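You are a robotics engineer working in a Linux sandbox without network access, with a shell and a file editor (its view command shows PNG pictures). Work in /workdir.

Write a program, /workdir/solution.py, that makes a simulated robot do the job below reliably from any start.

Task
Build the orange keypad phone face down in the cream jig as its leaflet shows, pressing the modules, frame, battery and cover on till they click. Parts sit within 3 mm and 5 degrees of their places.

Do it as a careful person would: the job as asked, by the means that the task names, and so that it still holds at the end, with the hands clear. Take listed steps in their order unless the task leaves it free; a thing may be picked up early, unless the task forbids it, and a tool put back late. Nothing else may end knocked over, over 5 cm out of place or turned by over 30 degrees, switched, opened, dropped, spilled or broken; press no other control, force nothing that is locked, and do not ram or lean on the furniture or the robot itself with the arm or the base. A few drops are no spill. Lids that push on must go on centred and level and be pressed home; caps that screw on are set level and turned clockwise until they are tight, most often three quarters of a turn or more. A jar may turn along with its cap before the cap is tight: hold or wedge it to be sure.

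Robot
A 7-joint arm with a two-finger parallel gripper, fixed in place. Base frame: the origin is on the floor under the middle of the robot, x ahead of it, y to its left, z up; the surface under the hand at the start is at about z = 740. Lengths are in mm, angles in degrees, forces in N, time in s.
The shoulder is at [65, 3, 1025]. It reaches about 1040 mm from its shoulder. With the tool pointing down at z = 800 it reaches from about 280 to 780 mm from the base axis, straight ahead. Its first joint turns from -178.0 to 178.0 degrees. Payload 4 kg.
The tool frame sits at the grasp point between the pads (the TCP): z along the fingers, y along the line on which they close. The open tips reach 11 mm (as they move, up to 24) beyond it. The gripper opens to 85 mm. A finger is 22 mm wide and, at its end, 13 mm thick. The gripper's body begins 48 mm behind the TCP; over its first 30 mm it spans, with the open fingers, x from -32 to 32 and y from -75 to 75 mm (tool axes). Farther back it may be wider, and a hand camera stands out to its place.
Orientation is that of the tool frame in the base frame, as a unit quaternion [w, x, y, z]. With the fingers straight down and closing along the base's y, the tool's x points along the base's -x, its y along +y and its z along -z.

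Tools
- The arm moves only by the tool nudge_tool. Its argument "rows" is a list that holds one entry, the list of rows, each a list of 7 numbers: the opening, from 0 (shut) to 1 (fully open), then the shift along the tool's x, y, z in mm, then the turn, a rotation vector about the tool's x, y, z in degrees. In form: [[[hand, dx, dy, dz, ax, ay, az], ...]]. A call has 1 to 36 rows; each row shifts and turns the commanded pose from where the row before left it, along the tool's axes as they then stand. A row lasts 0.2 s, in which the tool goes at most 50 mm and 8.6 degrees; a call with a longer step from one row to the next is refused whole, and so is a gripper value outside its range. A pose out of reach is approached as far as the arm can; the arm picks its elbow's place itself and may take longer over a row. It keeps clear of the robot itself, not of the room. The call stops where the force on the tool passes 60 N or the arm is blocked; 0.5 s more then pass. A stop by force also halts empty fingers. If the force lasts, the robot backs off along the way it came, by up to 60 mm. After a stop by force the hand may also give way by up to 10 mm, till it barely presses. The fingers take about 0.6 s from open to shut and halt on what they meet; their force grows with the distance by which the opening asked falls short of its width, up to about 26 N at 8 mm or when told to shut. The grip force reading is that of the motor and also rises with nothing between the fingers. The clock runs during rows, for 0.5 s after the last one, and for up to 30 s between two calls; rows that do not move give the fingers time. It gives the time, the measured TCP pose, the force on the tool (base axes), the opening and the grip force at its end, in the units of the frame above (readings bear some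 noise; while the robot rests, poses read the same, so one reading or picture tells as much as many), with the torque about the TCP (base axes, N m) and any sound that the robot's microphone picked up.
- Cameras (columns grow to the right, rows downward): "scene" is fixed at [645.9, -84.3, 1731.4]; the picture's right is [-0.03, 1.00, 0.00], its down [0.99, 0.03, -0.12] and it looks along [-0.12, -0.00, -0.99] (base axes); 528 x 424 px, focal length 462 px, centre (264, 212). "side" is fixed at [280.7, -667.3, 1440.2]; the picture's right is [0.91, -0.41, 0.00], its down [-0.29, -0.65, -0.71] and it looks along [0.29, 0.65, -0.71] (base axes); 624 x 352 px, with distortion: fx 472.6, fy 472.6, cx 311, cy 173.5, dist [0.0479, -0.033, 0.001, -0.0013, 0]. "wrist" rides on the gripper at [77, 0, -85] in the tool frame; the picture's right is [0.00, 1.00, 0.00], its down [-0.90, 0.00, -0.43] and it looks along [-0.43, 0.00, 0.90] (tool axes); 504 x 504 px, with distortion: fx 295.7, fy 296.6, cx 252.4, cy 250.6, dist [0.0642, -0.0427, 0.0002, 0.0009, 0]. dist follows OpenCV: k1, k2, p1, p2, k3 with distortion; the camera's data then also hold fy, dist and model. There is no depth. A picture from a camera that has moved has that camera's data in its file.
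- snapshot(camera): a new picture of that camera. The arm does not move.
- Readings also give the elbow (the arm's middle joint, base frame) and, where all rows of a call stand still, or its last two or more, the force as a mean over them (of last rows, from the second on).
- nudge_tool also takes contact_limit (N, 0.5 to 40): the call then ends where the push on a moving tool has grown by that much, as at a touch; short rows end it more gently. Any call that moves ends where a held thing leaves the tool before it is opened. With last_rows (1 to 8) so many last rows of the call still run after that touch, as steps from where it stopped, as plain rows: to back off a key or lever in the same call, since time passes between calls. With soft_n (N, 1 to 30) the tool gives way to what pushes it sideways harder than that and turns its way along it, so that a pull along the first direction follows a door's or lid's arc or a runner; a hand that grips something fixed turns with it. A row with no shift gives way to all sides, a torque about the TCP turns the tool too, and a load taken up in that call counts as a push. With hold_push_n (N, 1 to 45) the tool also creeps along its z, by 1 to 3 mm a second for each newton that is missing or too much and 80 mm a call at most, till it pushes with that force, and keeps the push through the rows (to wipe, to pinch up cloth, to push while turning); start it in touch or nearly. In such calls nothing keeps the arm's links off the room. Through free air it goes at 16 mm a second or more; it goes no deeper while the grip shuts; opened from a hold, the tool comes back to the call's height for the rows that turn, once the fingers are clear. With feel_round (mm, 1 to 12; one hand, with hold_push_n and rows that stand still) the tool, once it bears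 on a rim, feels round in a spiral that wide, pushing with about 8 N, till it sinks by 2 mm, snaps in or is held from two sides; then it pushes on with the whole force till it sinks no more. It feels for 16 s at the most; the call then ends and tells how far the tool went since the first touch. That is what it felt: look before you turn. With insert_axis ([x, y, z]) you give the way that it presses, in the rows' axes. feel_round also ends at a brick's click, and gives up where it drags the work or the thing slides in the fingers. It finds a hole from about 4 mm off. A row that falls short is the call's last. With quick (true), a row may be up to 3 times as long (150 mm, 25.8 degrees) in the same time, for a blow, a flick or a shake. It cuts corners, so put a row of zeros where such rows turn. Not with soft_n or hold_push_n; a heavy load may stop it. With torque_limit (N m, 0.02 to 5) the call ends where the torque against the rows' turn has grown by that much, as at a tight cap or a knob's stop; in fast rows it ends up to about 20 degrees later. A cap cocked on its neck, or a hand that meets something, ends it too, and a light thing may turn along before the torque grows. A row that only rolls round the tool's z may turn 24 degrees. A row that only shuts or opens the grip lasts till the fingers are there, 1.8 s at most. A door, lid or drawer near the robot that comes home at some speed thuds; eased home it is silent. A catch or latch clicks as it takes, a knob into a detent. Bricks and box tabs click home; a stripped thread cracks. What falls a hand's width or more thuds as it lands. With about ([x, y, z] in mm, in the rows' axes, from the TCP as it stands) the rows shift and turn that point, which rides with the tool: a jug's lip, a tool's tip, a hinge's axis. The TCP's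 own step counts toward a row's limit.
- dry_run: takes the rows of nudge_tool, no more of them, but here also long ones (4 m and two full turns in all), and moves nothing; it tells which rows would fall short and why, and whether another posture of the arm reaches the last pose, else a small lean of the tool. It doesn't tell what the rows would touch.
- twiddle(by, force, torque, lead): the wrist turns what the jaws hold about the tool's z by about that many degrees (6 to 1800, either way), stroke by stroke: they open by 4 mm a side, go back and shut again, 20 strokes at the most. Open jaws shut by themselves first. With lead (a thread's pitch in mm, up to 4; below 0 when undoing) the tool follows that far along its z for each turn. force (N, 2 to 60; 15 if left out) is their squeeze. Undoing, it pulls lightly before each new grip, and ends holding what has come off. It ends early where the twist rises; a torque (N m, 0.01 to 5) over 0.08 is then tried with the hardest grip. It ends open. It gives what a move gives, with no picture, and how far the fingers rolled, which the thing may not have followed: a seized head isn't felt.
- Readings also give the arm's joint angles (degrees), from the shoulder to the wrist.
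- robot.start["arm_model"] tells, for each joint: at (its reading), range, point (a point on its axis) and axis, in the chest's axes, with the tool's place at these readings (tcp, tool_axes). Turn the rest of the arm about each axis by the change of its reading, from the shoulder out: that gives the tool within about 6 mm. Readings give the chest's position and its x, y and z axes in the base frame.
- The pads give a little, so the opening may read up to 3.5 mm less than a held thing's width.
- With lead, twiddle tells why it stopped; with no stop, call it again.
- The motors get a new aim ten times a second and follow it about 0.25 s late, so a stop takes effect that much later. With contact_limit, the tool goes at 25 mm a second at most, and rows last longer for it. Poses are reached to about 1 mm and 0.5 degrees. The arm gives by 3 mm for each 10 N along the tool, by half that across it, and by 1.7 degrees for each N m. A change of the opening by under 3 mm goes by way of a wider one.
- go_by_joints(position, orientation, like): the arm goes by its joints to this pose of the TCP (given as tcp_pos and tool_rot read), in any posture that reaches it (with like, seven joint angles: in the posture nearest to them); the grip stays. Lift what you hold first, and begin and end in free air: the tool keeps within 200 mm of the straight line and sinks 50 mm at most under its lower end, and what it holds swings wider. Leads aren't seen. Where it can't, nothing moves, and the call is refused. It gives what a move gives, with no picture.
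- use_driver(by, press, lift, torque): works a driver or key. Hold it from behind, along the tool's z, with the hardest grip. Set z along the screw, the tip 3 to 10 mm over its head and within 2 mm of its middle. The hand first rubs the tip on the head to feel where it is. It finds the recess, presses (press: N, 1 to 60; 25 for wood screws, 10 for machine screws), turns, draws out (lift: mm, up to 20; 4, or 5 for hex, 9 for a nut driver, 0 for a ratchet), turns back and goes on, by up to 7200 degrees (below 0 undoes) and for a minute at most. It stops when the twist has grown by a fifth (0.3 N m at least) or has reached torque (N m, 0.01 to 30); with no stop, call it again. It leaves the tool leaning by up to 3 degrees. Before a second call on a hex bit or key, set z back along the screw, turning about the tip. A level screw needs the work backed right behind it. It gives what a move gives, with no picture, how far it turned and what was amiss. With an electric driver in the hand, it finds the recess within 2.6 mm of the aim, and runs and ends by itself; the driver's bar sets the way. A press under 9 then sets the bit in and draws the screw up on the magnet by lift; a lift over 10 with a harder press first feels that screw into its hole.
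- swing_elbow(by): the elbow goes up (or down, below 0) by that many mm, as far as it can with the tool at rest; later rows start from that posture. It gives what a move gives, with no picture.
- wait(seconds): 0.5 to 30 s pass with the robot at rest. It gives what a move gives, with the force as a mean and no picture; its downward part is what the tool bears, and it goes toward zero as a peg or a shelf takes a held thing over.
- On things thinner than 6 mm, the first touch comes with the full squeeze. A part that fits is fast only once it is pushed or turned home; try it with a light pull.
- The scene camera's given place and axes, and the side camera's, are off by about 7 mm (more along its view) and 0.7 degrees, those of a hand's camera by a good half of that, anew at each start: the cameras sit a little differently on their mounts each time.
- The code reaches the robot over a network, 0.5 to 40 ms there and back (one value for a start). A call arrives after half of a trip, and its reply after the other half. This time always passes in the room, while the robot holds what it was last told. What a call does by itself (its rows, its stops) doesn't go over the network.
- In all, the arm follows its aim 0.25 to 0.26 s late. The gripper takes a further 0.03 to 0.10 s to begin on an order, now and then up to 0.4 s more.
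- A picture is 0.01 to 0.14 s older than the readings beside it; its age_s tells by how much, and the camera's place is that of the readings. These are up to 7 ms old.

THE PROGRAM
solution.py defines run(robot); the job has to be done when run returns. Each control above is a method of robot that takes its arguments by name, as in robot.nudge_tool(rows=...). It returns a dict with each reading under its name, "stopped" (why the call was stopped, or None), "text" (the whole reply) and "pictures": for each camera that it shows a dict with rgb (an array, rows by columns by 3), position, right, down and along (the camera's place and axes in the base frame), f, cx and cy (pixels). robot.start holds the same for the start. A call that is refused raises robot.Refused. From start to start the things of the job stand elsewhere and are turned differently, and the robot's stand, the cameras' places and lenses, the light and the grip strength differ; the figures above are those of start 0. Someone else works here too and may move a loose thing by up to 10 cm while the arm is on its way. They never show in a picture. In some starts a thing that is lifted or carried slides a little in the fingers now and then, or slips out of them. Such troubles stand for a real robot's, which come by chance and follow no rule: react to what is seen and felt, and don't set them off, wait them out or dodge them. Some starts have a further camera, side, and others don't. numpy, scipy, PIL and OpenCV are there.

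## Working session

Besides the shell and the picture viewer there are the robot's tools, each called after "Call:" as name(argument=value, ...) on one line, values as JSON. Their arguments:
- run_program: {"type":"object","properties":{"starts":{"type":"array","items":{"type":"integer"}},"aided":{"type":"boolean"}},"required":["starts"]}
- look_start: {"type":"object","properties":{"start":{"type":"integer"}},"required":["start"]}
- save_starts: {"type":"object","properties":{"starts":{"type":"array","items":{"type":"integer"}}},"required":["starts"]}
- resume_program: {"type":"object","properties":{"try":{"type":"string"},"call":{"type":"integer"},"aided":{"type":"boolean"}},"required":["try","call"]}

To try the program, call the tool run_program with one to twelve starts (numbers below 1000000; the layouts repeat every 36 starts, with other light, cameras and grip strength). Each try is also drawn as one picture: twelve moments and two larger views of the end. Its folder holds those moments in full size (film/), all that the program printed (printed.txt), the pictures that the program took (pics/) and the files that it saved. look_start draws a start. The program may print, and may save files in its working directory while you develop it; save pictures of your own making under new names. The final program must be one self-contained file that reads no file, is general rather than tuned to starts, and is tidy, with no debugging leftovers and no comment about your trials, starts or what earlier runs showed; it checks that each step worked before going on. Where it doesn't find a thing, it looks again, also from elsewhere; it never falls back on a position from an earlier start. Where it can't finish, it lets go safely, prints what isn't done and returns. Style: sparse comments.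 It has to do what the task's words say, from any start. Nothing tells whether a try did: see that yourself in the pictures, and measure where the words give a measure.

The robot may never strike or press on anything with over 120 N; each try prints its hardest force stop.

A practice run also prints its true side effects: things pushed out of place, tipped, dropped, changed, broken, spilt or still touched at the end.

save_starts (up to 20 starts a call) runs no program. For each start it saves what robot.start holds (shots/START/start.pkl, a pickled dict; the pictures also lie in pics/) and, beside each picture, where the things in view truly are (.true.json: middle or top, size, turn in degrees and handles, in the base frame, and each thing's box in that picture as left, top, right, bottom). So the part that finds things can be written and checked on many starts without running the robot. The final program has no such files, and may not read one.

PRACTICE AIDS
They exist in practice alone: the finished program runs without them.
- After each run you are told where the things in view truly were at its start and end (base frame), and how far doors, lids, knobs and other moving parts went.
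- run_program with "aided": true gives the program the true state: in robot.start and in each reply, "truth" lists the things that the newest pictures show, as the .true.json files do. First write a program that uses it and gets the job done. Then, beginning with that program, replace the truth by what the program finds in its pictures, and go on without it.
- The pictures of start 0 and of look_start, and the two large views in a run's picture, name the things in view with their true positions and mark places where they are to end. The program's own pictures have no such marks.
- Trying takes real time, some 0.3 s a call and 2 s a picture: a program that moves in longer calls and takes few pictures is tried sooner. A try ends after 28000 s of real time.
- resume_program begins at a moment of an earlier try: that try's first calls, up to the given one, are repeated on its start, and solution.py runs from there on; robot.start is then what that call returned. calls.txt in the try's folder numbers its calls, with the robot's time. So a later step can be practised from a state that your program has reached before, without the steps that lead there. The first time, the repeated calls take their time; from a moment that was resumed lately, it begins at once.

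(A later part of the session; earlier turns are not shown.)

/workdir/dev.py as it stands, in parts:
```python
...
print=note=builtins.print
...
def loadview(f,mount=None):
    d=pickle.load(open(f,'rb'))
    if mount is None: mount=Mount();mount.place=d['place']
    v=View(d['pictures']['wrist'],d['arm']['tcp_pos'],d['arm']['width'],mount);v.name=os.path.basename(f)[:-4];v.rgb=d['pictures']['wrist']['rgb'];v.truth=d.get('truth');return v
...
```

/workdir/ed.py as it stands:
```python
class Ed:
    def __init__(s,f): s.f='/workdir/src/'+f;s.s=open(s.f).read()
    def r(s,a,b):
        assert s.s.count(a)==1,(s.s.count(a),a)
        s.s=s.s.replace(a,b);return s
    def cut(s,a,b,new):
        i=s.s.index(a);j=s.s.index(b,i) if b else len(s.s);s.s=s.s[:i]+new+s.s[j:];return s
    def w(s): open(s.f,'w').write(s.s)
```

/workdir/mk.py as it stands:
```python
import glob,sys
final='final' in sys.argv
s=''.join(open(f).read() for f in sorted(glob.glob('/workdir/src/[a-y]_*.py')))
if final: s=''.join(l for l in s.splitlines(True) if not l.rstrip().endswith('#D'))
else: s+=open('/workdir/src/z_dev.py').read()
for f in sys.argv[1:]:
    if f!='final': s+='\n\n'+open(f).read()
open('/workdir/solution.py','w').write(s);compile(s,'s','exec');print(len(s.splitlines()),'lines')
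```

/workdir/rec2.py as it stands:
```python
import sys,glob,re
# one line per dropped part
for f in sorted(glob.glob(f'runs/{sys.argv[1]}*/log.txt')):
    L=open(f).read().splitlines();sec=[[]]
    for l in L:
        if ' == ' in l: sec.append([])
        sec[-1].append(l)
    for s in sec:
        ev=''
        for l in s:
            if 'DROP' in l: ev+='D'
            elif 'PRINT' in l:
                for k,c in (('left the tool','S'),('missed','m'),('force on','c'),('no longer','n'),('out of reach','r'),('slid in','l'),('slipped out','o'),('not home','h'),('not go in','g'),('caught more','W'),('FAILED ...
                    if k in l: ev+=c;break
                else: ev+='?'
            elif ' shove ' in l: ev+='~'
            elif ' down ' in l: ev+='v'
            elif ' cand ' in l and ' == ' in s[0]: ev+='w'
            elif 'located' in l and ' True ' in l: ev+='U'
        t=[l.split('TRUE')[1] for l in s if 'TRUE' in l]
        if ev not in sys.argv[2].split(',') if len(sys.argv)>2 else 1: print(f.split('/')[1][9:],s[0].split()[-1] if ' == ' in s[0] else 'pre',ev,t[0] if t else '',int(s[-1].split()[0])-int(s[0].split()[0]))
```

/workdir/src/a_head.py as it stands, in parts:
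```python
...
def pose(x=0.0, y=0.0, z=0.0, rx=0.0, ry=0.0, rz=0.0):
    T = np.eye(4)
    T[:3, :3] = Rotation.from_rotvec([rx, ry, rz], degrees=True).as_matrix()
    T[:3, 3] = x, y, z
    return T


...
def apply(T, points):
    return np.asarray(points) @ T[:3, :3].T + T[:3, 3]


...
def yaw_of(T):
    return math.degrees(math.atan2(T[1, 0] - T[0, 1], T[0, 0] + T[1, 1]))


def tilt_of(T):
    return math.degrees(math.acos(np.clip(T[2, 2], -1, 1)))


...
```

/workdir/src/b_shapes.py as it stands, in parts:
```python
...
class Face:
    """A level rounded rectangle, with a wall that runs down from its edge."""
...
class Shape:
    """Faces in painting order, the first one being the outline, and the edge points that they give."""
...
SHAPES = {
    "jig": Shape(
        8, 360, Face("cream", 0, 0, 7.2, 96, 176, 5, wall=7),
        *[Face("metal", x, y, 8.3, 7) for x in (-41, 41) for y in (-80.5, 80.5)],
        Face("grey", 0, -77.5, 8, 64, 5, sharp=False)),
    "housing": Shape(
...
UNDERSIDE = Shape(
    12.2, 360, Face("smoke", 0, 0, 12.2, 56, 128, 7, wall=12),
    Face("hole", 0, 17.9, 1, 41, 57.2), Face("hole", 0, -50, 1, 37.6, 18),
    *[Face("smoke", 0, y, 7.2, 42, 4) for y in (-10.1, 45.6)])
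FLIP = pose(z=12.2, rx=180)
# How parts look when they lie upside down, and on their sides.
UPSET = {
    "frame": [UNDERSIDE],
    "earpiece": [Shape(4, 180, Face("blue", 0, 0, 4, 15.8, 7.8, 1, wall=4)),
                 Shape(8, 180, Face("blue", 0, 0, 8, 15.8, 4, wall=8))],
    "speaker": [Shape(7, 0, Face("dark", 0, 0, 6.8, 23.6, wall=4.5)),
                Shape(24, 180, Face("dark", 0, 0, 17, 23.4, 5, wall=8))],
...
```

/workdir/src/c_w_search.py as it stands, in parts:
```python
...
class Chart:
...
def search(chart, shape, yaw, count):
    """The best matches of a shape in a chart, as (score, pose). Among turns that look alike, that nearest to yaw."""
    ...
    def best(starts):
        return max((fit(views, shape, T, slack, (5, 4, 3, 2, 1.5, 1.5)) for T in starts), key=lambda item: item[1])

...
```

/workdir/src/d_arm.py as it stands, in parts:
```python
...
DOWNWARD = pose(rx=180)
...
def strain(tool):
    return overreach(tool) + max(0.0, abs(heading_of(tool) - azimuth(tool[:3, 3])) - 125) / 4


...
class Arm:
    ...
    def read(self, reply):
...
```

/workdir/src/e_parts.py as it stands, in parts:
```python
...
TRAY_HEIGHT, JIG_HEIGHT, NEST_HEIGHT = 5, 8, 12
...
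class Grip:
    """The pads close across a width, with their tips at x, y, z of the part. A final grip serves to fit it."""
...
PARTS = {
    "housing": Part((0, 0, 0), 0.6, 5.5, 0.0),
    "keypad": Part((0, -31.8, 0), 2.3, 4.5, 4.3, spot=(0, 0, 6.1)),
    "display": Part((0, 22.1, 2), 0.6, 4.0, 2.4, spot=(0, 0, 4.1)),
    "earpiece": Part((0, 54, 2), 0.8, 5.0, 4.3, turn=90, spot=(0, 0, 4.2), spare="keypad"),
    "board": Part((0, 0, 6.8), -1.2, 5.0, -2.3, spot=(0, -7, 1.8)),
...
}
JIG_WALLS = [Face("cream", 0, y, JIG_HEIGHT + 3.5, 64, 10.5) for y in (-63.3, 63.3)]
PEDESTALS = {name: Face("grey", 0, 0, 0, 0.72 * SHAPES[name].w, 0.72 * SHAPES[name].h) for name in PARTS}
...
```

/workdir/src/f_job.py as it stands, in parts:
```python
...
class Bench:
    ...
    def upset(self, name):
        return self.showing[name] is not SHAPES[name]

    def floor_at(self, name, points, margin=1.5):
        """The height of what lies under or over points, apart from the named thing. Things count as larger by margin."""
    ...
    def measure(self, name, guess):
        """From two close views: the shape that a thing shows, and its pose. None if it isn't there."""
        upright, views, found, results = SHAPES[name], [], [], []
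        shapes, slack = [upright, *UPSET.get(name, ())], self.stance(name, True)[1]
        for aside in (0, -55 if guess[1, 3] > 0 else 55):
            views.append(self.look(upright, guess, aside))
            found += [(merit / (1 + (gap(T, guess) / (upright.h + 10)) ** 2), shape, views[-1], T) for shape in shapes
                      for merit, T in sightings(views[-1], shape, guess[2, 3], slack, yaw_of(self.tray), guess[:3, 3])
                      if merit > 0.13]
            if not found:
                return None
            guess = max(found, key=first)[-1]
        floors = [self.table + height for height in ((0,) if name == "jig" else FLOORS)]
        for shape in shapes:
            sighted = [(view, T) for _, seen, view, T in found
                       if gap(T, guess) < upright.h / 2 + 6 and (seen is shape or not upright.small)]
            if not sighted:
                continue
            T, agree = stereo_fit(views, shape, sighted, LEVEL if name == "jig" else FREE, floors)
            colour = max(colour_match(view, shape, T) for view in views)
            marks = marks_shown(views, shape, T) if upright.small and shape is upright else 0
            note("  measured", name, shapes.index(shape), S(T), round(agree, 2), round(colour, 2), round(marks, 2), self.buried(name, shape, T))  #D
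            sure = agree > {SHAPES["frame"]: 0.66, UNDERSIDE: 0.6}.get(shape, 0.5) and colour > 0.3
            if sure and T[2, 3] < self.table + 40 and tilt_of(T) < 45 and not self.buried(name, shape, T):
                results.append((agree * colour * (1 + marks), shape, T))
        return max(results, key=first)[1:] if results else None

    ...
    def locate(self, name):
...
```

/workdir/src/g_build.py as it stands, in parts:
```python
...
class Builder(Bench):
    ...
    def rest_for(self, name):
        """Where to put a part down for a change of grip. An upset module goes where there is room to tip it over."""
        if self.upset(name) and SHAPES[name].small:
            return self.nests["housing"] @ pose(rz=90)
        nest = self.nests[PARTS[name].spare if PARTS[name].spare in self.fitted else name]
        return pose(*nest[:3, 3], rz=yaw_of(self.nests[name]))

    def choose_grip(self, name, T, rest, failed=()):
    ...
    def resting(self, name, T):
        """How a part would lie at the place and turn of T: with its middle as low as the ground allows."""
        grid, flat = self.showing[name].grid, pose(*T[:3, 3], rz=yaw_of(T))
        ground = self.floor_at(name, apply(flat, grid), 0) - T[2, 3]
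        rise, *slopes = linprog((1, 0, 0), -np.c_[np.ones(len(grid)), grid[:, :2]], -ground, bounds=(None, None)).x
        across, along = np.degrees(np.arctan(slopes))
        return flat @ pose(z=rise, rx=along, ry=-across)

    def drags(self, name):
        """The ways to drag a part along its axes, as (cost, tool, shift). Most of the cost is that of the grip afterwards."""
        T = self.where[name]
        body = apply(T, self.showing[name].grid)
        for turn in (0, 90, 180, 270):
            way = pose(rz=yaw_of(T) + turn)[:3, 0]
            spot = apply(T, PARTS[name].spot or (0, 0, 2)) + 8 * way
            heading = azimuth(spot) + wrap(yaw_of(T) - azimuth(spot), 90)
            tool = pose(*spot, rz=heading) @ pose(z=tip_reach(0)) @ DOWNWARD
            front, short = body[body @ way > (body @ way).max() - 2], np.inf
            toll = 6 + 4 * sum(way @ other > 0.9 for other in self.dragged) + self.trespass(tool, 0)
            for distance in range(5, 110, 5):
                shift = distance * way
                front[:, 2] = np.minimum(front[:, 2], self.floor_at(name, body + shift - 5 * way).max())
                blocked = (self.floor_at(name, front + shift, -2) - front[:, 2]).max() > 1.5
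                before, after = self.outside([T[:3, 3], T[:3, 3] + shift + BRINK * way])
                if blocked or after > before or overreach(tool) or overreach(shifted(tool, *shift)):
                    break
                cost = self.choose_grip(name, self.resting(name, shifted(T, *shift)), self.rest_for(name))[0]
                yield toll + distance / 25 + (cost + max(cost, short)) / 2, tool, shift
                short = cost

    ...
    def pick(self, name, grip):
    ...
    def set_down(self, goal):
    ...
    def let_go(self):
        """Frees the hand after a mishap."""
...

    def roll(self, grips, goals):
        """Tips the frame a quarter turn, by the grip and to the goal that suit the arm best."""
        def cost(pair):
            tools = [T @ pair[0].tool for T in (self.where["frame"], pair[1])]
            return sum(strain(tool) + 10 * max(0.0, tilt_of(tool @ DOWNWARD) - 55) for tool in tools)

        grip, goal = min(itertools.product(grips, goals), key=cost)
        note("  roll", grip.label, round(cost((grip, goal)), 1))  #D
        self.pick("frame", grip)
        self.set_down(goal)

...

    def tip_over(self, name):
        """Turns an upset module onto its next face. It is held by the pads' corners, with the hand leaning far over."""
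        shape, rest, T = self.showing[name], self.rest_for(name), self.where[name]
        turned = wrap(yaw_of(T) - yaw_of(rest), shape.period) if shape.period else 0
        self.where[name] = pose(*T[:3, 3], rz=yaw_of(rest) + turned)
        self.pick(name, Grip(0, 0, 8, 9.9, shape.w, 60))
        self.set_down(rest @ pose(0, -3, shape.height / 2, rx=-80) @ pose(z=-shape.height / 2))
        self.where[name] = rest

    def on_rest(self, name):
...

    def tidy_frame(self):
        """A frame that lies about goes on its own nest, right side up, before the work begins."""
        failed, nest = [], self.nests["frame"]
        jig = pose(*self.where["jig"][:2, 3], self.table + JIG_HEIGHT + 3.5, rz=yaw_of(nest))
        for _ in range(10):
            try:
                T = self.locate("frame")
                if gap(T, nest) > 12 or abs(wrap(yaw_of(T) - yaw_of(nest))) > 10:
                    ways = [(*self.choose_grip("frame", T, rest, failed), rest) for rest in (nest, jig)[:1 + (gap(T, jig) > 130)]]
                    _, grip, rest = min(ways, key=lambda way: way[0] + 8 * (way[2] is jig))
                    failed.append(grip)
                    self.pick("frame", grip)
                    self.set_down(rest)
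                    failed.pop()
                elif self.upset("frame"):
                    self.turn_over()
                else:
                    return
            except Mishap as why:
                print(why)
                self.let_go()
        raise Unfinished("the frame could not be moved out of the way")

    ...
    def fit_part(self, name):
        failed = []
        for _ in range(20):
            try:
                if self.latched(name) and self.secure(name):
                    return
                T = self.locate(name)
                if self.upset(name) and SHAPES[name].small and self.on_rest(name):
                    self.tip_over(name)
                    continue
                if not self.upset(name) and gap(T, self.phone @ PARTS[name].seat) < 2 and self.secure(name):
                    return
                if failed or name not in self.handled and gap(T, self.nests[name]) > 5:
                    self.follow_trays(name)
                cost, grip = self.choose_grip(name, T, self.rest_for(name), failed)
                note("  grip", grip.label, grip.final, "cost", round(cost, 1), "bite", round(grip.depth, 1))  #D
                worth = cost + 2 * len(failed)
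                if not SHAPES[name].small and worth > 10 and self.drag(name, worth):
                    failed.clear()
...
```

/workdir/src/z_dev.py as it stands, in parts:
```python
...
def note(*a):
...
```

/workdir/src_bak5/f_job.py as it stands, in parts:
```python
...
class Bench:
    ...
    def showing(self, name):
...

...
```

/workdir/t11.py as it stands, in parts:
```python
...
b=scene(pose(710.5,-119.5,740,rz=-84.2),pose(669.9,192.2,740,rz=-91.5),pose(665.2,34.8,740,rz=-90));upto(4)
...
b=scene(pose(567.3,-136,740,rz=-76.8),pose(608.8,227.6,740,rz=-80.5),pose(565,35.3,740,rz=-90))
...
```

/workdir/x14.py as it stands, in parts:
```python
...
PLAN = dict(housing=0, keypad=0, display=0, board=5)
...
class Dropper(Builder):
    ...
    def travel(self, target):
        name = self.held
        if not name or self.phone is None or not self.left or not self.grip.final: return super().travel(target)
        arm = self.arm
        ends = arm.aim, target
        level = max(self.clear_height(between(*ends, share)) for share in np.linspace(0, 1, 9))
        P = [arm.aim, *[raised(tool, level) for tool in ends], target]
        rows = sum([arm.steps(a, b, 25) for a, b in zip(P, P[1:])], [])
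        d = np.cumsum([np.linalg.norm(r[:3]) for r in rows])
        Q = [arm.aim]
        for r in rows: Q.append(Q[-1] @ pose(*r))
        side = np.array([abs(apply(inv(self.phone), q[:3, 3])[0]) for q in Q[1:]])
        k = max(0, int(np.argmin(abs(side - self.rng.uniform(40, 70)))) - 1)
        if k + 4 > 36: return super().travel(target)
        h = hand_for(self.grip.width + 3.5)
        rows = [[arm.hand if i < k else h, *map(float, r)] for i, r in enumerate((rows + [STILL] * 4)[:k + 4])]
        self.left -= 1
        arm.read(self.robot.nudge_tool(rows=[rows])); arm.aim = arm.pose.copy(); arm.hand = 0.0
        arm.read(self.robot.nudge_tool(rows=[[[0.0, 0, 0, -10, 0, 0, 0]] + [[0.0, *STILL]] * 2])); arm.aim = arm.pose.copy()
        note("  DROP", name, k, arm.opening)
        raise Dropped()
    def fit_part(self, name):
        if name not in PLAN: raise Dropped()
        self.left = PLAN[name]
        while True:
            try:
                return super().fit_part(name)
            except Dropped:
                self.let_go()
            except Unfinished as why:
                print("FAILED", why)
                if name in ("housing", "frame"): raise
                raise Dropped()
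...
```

```bash
cd /workdir && cat > t.py <<'E'
from ed import Ed
e=Ed('g_build.py')
e.r("ground = self.floor_at(name, apply(flat, grid), 0) - T[2, 3]","ground = self.floor_at(name, apply(flat, grid), -2.5) - T[2, 3]")
e.r("self.floor_at(name, front + shift, -2)","self.floor_at(name, front + shift, -2.5)")
e.r('''        """Where to put a part down for a change of grip. An upset module goes where there is room to tip it over."""''','''        """Where to put a part down for a change of grip. An upset part goes where there is room to turn it over."""''')
e.r('''        nest = self.nests[PARTS[name].spare if PARTS[name].spare in self.fitted else name]
        return pose(*nest[:3, 3], rz=yaw_of(self.nests[name]))
''','''        spare = "board" if self.upset(name) else PARTS[name].spare
        return pose(*self.nests[spare if spare in self.fitted else name][:3, 3], rz=yaw_of(self.nests[name]))
''')
e.cut("    def roll(self","    def tip_over(self",'''    def roll(self, name, handle, goals):
        """Tips a part a quarter turn, from the side and to the goal that suit the arm best."""
        def cost(pair):
            tools = [T @ pair[0].tool for T in (self.where[name], pair[1])]
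            return sum(strain(tool) + 10 * max(0.0, tilt_of(tool @ DOWNWARD) - 55) for tool in tools)

        grip, goal = min(itertools.product([Grip(turn, *handle, lean=48) for turn in (-90, 90)], goals), key=cost)
        note("  roll", grip.label, round(cost((grip, goal)), 1))  #D
        self.pick(name, grip)
        self.set_down(goal)

    def turn_over(self, name, ground, *places):
        """Stands an upturned part on its long side on level ground, and takes it on from there with a new grip."""
        shape, handles = self.showing[name], ROLLING_HANDLES[name]
        on_edge = [ground @ pose(z=shape.w / 2, ry=turn) @ pose(z=-shape.top / 2) for turn in (-90, 90)]
        self.roll(name, handles[0], on_edge)
        self.where[name] = self.where[name] @ pose(z=shape.top, rx=180)
        if shape is UNDERSIDE:
            self.showing[name] = SHAPES[name]
        self.roll(name, handles[1], [place @ pose(rz=turn) for place in (*places, ground) for turn in (180, 0)])

''')
e.r('''                    self.turn_over()
''','''                    self.turn_over("frame", self.locate("jig") @ pose(z=JIG_HEIGHT), nest)
''')
e.r('''                if self.upset(name) and SHAPES[name].small and self.on_rest(name):
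                    self.tip_over(name)
                    continue
''','''                if self.upset(name) and self.on_rest(name):
                    if SHAPES[name].small:
                        self.tip_over(name)
                    else:
                        self.turn_over(name, self.rest_for(name))
                    continue
''')
e.w()
Ed('b_shapes.py').r("FLIP = pose(z=12.2, rx=180)\n","").r('''    "frame": [UNDERSIDE],
''','''    "frame": [UNDERSIDE],
    "battery": [Shape(9, 180, Face("white", 0, 0, 9, 39.8, 55.3, 1.5))],
''').w()
Ed('e_parts.py').r("JIG_WALLS = [",'''# The two grips by which a part is turned over: x, y, the fingertips' height and the width.
ROLLING_HANDLES = {"frame": [(0, -63, 11.7, 2), (0, -55.2, 14.5, 17.5)], "battery": [(0, 0, 9.2, 55.3)] * 2}
JIG_WALLS = [''').w()
Ed('f_job.py').r("if upright.small and shape is upright else 0","if shape is upright and not shape.long else 0").w()
E
python t.py; grep -n FLIP src/*.py; python t11.py; cat > t18.py <<'E'
from dev import *
import re
class B(Bench):
    def __init__(s): s.table=740.;s.tray=pose(rz=-85);s.where={};s.nests={};s.trays={};s.showing=dict(SHAPES)
    def look(s,*a,**k): return s.q.pop(0)
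n=0
for f in sorted(glob.glob('runs/03[378]*/log.txt')):
    k=0
    for l in open(f):
        m=re.search(r'p(\d+)   measured battery 0 \((\S+) (\S+) (\S+) \| \S+ \S+ (\S+)\)',l)
        if m and k<3:
            k+=1;p=int(m.group(1));b=B();d=os.path.dirname(f)
            if not os.path.exists(f'{d}/{p:03d}.pkl'): continue
            b.q=[loadview(f'{d}/{i:03d}.pkl') for i in (p-1,p)]
            out=[]
            import dev;dev.note=lambda *a: out.append(a) if 'measured' in a[0] else None
            r=b.measure('battery',pose(*map(float,m.groups()[1:4]),rz=float(m.group(5))))
            print(d[5:],p,r and r[0] is SHAPES['battery'],[a[4:7] for a in out])
E
python t18.py
```

```text
== board (594.70 108.30 746.40 | 0.4 14.4 -88.20) resting (594.70 108.30 746.00 | -0.0 13.3 -88.20)
  grip (0, -5.5, 26.6, 0.2, 39.5, 0.0, -3.0) 17.4 1.0
  t 9.8 36
   drag 9.8 [-1.41 44.98  0.  ] (593.29 153.28 752.00 | 0.0 0.0 -88.20) (0, 0.0, 0.0, -1.2, 50.6, 0.0, 0.0) 2.2
   drag 22.0 [29.99  0.94  0.  ] (624.69 109.24 746.22 | 0.3 13.2 -88.20) (0, -5.5, 26.6, 0.2, 39.5, 0.0, -3.0) 1.4
   drag 31.8 [-44.98  -1.41   0.  ] (549.72 106.89 746.00 | -0.0 13.3 -88.20) (0, 0.0, -54.0, -6.9, 50.6, 0.0, -13.0) 1.8
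== cover (700.00 105.00 745.00 | 0.0 10.0 -90.00) resting (700.00 105.00 749.76 | 0.0 5.2 -90.00)
  grip (0, 0.0, 54.0, 0.8, 56.0, 0.0, 0.0) 51.5 0.0
  t 0.0 0
== housing (571.00 102.00 744.00 | 0.0 -8.5 -82.00) resting (571.00 102.00 744.52 | -1.0 -6.9 -82.00)
  grip (90, 0.0, -59.9, 0.3, 8.2, -8.0, 0.0) 10.0 2.8
  t 4.0 26
   drag 11.0 [  2.78 -19.81  -0.  ] (573.78 82.19 746.87 | -1.5 -10.6 -82.00) (0, 0.0, 0.0, 0.6, 56.0, 0.0, 0.0) 3.4
   drag 14.5 [34.66  4.87  0.  ] (605.66 106.87 744.19 | -0.9 -6.4 -82.00) (90, 0.0, -59.9, -1.2, 8.2, 0.0, 0.0) 3.0
   drag inf [-4.95 -0.7   0.  ] (566.05 101.30 744.61 | -1.0 -7.0 -82.00) (90, 0.0, -59.9, 0.3, 8.2, -8.0, 0.0) 2.8
== board (561.85 90.56 747.76 | -0.6 -16.7 -81.73) resting (561.85 90.56 746.56 | -1.6 -11.0 -81.73)
  grip (0, 5.5, 26.6, 0.2, 39.5, 0.0, 3.0) 14.0 1.4
  t 13.0 44
   drag 16.8 [-89.06 -12.95   0.  ] (472.79 77.61 746.57 | 4.9 -3.4 -81.73) (0, 0.0, -20.0, -1.2, 50.6, -4.0, 0.0) 3.0
   drag 19.4 [89.06 12.95  0.  ] (650.91 103.51 744.27 | -1.0 -7.2 -81.73) (0, 0.0, 20.0, -4.3, 50.6, 1.0, 7.0) 2.0
   drag 19.6 [ 1.44 -9.9  -0.  ] (563.29 80.66 747.84 | -1.9 -13.1 -81.73) (0, 0.0, -54.0, -1.2, 50.6, 2.0, 0.0) 2.2
   drag 23.4 [-1.44  9.9   0.  ] (560.41 100.46 744.52 | -1.1 -7.6 -81.73) (0, 0.0, 26.6, 1.2, 28.4, 0.0, 0.0) 1.2
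== board (571.20 98.30 745.60 | -1.4 -9.1 -80.33) resting (571.20 98.30 744.76 | -1.3 -7.7 -80.33)
  grip (0, 5.5, 26.6, 0.2, 39.5, 0.0, 3.0) 14.0 1.4
  t 16.1 43
   drag 17.7 [-98.58 -16.8    0.  ] (472.62 81.50 746.40 | 6.2 0.0 -80.33) (0, 0.0, -20.0, -1.2, 50.6, -4.0, 0.0) 3.0
   drag 22.3 [19.72  3.36  0.  ] (590.92 101.66 744.48 | -1.2 -7.2 -80.33) (0, 0.0, 26.6, 1.2, 28.4, 0.0, 0.0) 1.4
   drag inf [-0.84  4.93  0.  ] (570.36 103.23 744.34 | -1.2 -7.1 -80.33) (0, 0.0, 26.6, 1.2, 28.4, 0.0, 0.0) 1.4
== board (725.00 45.00 740.00 | 0.0 0.0 -90.00) resting (725.00 45.00 740.00 | 0.0 0.0 -90.00)
  grip (0, 0.0, 0.0, -1.2, 50.6, 0.0, 0.0) 16.3 0.8
  t 3.7 27
   drag 22.7 [  0. -10.  -0.] (725.00 35.00 740.00 | 0.0 0.0 -90.00) (0, 0.0, 0.0, -1.2, 50.6, 0.0, 0.0) 0.8
   drag 22.7 [-0. 10.  0.] (725.00 55.00 740.00 | 0.0 0.0 -90.00) (0, 0.0, 0.0, -1.2, 50.6, 0.0, 0.0) 0.8
   drag 22.7 [-10.   0.   0.] (715.00 45.00 740.00 | 0.0 0.0 -90.00) (0, 0.0, 0.0, -1.2, 50.6, 0.0, 0.0) 0.8
== cover (571.00 102.00 744.00 | 0.0 -8.5 -82.00) resting (571.00 102.00 744.52 | -1.0 -6.9 -82.00)
  grip (0, 0.0, 38.0, 0.8, 56.0, 0.0, 0.0) 49.6 0.0
  t 9.0 22
   drag 55.1 [24.76  3.48  0.  ] (595.76 105.48 744.27 | -1.0 -6.5 -82.00) (0, 0.0, 20.0, 0.8, 56.0, 0.0, 0.0) 0.0
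   drag inf [-4.95 -0.7   0.  ] (566.05 101.30 744.61 | -1.0 -7.0 -82.00) (0, 0.0, 54.0, 0.8, 56.0, 0.0, 0.0) 0.0
== cover (575.00 87.00 753.50 | 0.0 -28.0 -90.00) resting (575.00 87.00 752.60 | 0.0 -24.2 -90.00)
  grip (0, 0.0, 0.0, 0.8, 56.0, 0.0, 0.0) 47.5 0.0
  t 8.4 45
   drag 15.6 [75.  0.  0.] (650.00 87.00 752.60 | 0.0 -24.2 -90.00) (0, 0.0, 0.0, -6.5, 56.0, 0.0, 15.0) 3.8
   drag 17.7 [-105.    0.    0.] (470.00 87.00 752.60 | 0.0 -24.2 -90.00) (0, 0.0, -20.0, -6.5, 56.0, 0.0, 15.0) 3.8
   drag 59.3 [-0. 10.  0.] (575.00 97.00 746.35 | 0.0 -2.8 -90.00) (0, 0.0, 0.0, 0.8, 56.0, 0.0, 0.0) 0.0
   drag inf [ 0. -5. -0.] (575.00 82.00 753.44 | 0.0 -25.6 -90.00) (0, 0.0, 0.0, 0.8, 56.0, 12.0, 0.0) 0.6
037_start110 385 True [(0.85, 0.82, np.float64(0.9)), (0.99, 0.68, 0)]
037_start112 76 True [(0.84, 0.83, np.float64(0.93)), (0.74, 0.73, 0)]
037_start121 75 True [(0.82, 0.79, np.float64(0.85)), (0.75, 0.73, 0)]
037_start123 83 True [(0.81, 0.77, np.float64(0.86)), (0.96, 0.71, 0)]
037_start70 75 True [(0.84, 0.76, np.float64(0.85)), (0.94, 0.67, 0)]
037_start72 79 True [(0.85, 0.8, np.float64(0.86)), (0.77, 0.73, 0)]
037_start78 77 True [(0.81, 0.76, np.float64(0.84)), (0.91, 0.72, 0)]
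037_start80 79 True [(0.87, 0.83, np.float64(0.93)), (0.96, 0.72, 0)]
037_start86 75 True [(0.77, 0.74, np.float64(0.89)), (0.84, 0.65, 0)]
037_start89 76 True [(0.84, 0.69, np.float64(0.9)), (0.94, 0.61, 0)]
037_start98 84 True [(0.85, 0.82, np.float64(0.92)), (0.79, 0.7, 0)]
038_start142 171 True [(0.74, 0.72, np.float64(0.81)), (0.98, 0.63, 0)]
038_start142 174 True [(0.91, 0.71, np.float64(1.0)), (0.93, 0.61, 0)]
038_start157 191 True [(0.79, 0.66, np.float64(0.9)), (0.96, 0.59, 0)]
038_start157 194 False [(0.51, 0.43, np.float64(0.11)), (0.89, 0.71, 0)]
038_start157 197 False [(0.47, 0.42, np.float64(0.07)), (0.84, 0.72, 0)]
038_start159 209 True [(0.85, 0.79, np.float64(0.92)), (0.77, 0.7, 0)]
038_start159 212 True [(0.85, 0.59, np.float64(0.9)), (0.88, 0.45, 0)]
```

```bash
cd /workdir && cat > t.py <<'E'
from ed import Ed
e=Ed('g_build.py')
e.r('''        """The ways to drag a part along its axes, as (cost, tool, shift). Most of the cost is that of the grip afterwards."""''','''        """The ways to drag a part, as (cost, tool, shift). Most of the cost is that of the grip afterwards."""''')
e.r("for turn in (0, 90, 180, 270):\n            way = pose","for turn in (0, 80, 90, 100, 180, 260, 270, 280):\n            way = pose")
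e.r('''            front, short = body[body @ way > (body @ way).max() - 2], np.inf
''','''            ahead = (body - T[:3, 3]) @ way
            front, short = body[ahead > 0.8 * ahead.max()], np.inf
''')
e.r("range(5, 110, 5)","range(6, 110, 6)").r("body + shift - 5 * way","body + shift - 6 * way")
e.w()
E
python t.py; python t11.py | grep -v inf | cut -c1-130
sed -e 's/^PLAN = .*/PLAN = dict(housing=1, board=3, frame=0, battery=0, cover=3)/' -e 's/uniform(40, 70)/uniform(45, 95)/' x14.py > x16.py
python - <<'E'
s=open('/workdir/x16.py').read()
s=s.replace('''        self.left = PLAN[name]
''','''        self.left = PLAN[name]
        if name == "battery":
            try:
                T = self.locate(name); self.showing[name] = UPSET[name][0]
                self.turn_over(name, self.rest_for(name)); note("  FLIPPED")
            except Mishap as why:
                print("harness", why); self.let_go()
''')
open('/workdir/x16.py','w').write(s)
E
sed -i "s/elif ' shove ' in l/elif ' dragged ' in l/" rec2.py; python mk.py x16.py
```

```text
== board (594.70 108.30 746.40 | 0.4 14.4 -88.20) resting (594.70 108.30 746.00 | -0.0 13.3 -88.20)
  grip (0, -5.5, 26.6, 0.2, 39.5, 0.0, -3.0) 17.4 1.0
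  t 16.7 54
   drag 11.9 [-1.32 41.98  0.  ] (593.38 150.28 752.00 | 0.0 0.0 -88.20) (0, 0.0, 0.0, -1.2, 50.6, 0.0, 0.0) 2.2
   drag 21.2 [29.37  6.13  0.  ] (624.07 114.43 747.23 | 0.6 14.6 -88.20) (0, -5.5, 26.6, 0.2, 39.5, 0.0, -3.0) 1.4
   drag 21.7 [-41.57   5.99   0.  ] (553.13 114.29 746.93 | 0.5 14.2 -88.20) (0, -5.5, 26.6, 0.2, 39.5, 0.0, -3.0) 1.4
== cover (700.00 105.00 745.00 | 0.0 10.0 -90.00) resting (700.00 105.00 749.76 | 0.0 5.2 -90.00)
  grip (0, 0.0, 54.0, 0.8, 56.0, 0.0, 0.0) 51.5 0.0
  t 0.0 0
== housing (571.00 102.00 744.00 | 0.0 -8.5 -82.00) resting (571.00 102.00 744.52 | -1.0 -6.9 -82.00)
  grip (90, 0.0, -59.9, 0.3, 8.2, -8.0, 0.0) 10.0 2.8
  t 6.6 45
   drag 9.2 [77.95 -2.72 -0.  ] (648.95 99.28 744.70 | -1.1 -7.2 -82.00) (0, 0.0, 0.0, 0.6, 56.0, 0.0, 0.0) 3.8
   drag 13.4 [  2.51 -17.82  -0.  ] (573.51 84.18 746.56 | -1.3 -10.3 -82.00) (0, 0.0, 0.0, 0.6, 56.0, 0.0, 0.0) 3.4
== board (561.85 90.56 747.76 | -0.6 -16.7 -81.73) resting (561.85 90.56 746.56 | -1.6 -11.0 -81.73)
  grip (0, 5.5, 26.6, 0.2, 39.5, 0.0, 3.0) 14.0 1.4
  t 26.0 107
   drag 11.8 [-91.16 -30.1    0.  ] (470.69 60.46 748.23 | 6.3 -3.8 -81.73) (0, 0.0, 0.0, -1.2, 50.6, 0.0, 0.0) 2.2
   drag 13.9 [107.95  -3.26  -0.  ] (669.80 87.30 746.57 | -3.9 -5.8 -81.73) (0, 0.0, 0.0, -1.2, 50.6, 0.0, 0.0) 2.4
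   drag 19.0 [  1.73 -11.88  -0.  ] (563.58 78.68 748.00 | -1.9 -13.3 -81.73) (0, 0.0, -54.0, -1.2, 50.6, 2.0, 0.0) 2.2
   drag 23.5 [-1.73 11.88  0.  ] (560.12 102.44 744.35 | -1.1 -7.3 -81.73) (0, 0.0, 26.6, 1.2, 28.4, 0.0, 0.0) 1.2
== board (571.20 98.30 745.60 | -1.4 -9.1 -80.33) resting (571.20 98.30 744.76 | -1.3 -7.7 -80.33)
  grip (0, 5.5, 26.6, 0.2, 39.5, 0.0, 3.0) 14.0 1.4
  t 21.2 83
   drag 15.5 [96.   -0.55 -0.  ] (667.20 97.75 744.80 | -2.3 -5.4 -80.33) (0, 0.0, 0.0, -2.3, 50.6, 2.0, 2.5) 2.8
   drag 16.6 [-96.     0.55   0.  ] (475.20 98.85 745.84 | 4.9 -1.9 -80.33) (0, 0.0, -20.0, -1.2, 50.6, -4.0, 0.0) 3.0
== board (725.00 45.00 740.00 | 0.0 0.0 -90.00) resting (725.00 45.00 740.00 | 0.0 0.0 -90.00)
  grip (0, 0.0, 0.0, -1.2, 50.6, 0.0, 0.0) 16.3 0.8
  t 3.1 26
   drag 22.8 [  0. -12.  -0.] (725.00 33.00 740.00 | 0.0 0.0 -90.00) (0, 0.0, 0.0, -1.2, 50.6, 0.0, 0.0) 0.8
   drag 22.8 [-0. 12.  0.] (725.00 57.00 740.00 | 0.0 0.0 -90.00) (0, 0.0, 0.0, -1.2, 50.6, 0.0, 0.0) 0.8
   drag 22.8 [-11.82   2.08   0.  ] (713.18 47.08 740.00 | 0.0 0.0 -90.00) (0, 0.0, 0.0, -1.2, 50.6, 0.0, 0.0) 0.8
== cover (571.00 102.00 744.00 | 0.0 -8.5 -82.00) resting (571.00 102.00 744.52 | -1.0 -6.9 -82.00)
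  grip (0, 0.0, 38.0, 0.8, 56.0, 0.0, 0.0) 49.6 0.0
  t 10.6 42
   drag 9.4 [77.95 -2.72 -0.  ] (648.95 99.28 744.70 | -1.1 -7.2 -82.00) (0, 0.0, 0.0, 0.8, 56.0, 0.0, 0.0) 2.8
== cover (575.00 87.00 753.50 | 0.0 -28.0 -90.00) resting (575.00 87.00 752.60 | 0.0 -24.2 -90.00)
  grip (0, 0.0, 0.0, 0.8, 56.0, 0.0, 0.0) 47.5 0.0
  t 13.1 97
   drag 9.7 [ 82.72 -14.59  -0.  ] (657.72 72.41 756.80 | -14.7 0.0 -90.00) (0, 0.0, 0.0, 0.8, 56.0, 0.0, 0.0) 2.8
   drag 10.4 [-100.45  -17.71    0.  ] (474.55 69.29 756.80 | 14.7 0.0 -90.00) (0, 0.0, 0.0, 0.8, 56.0, 0.0, 0.0) 2.8
1684 lines
```

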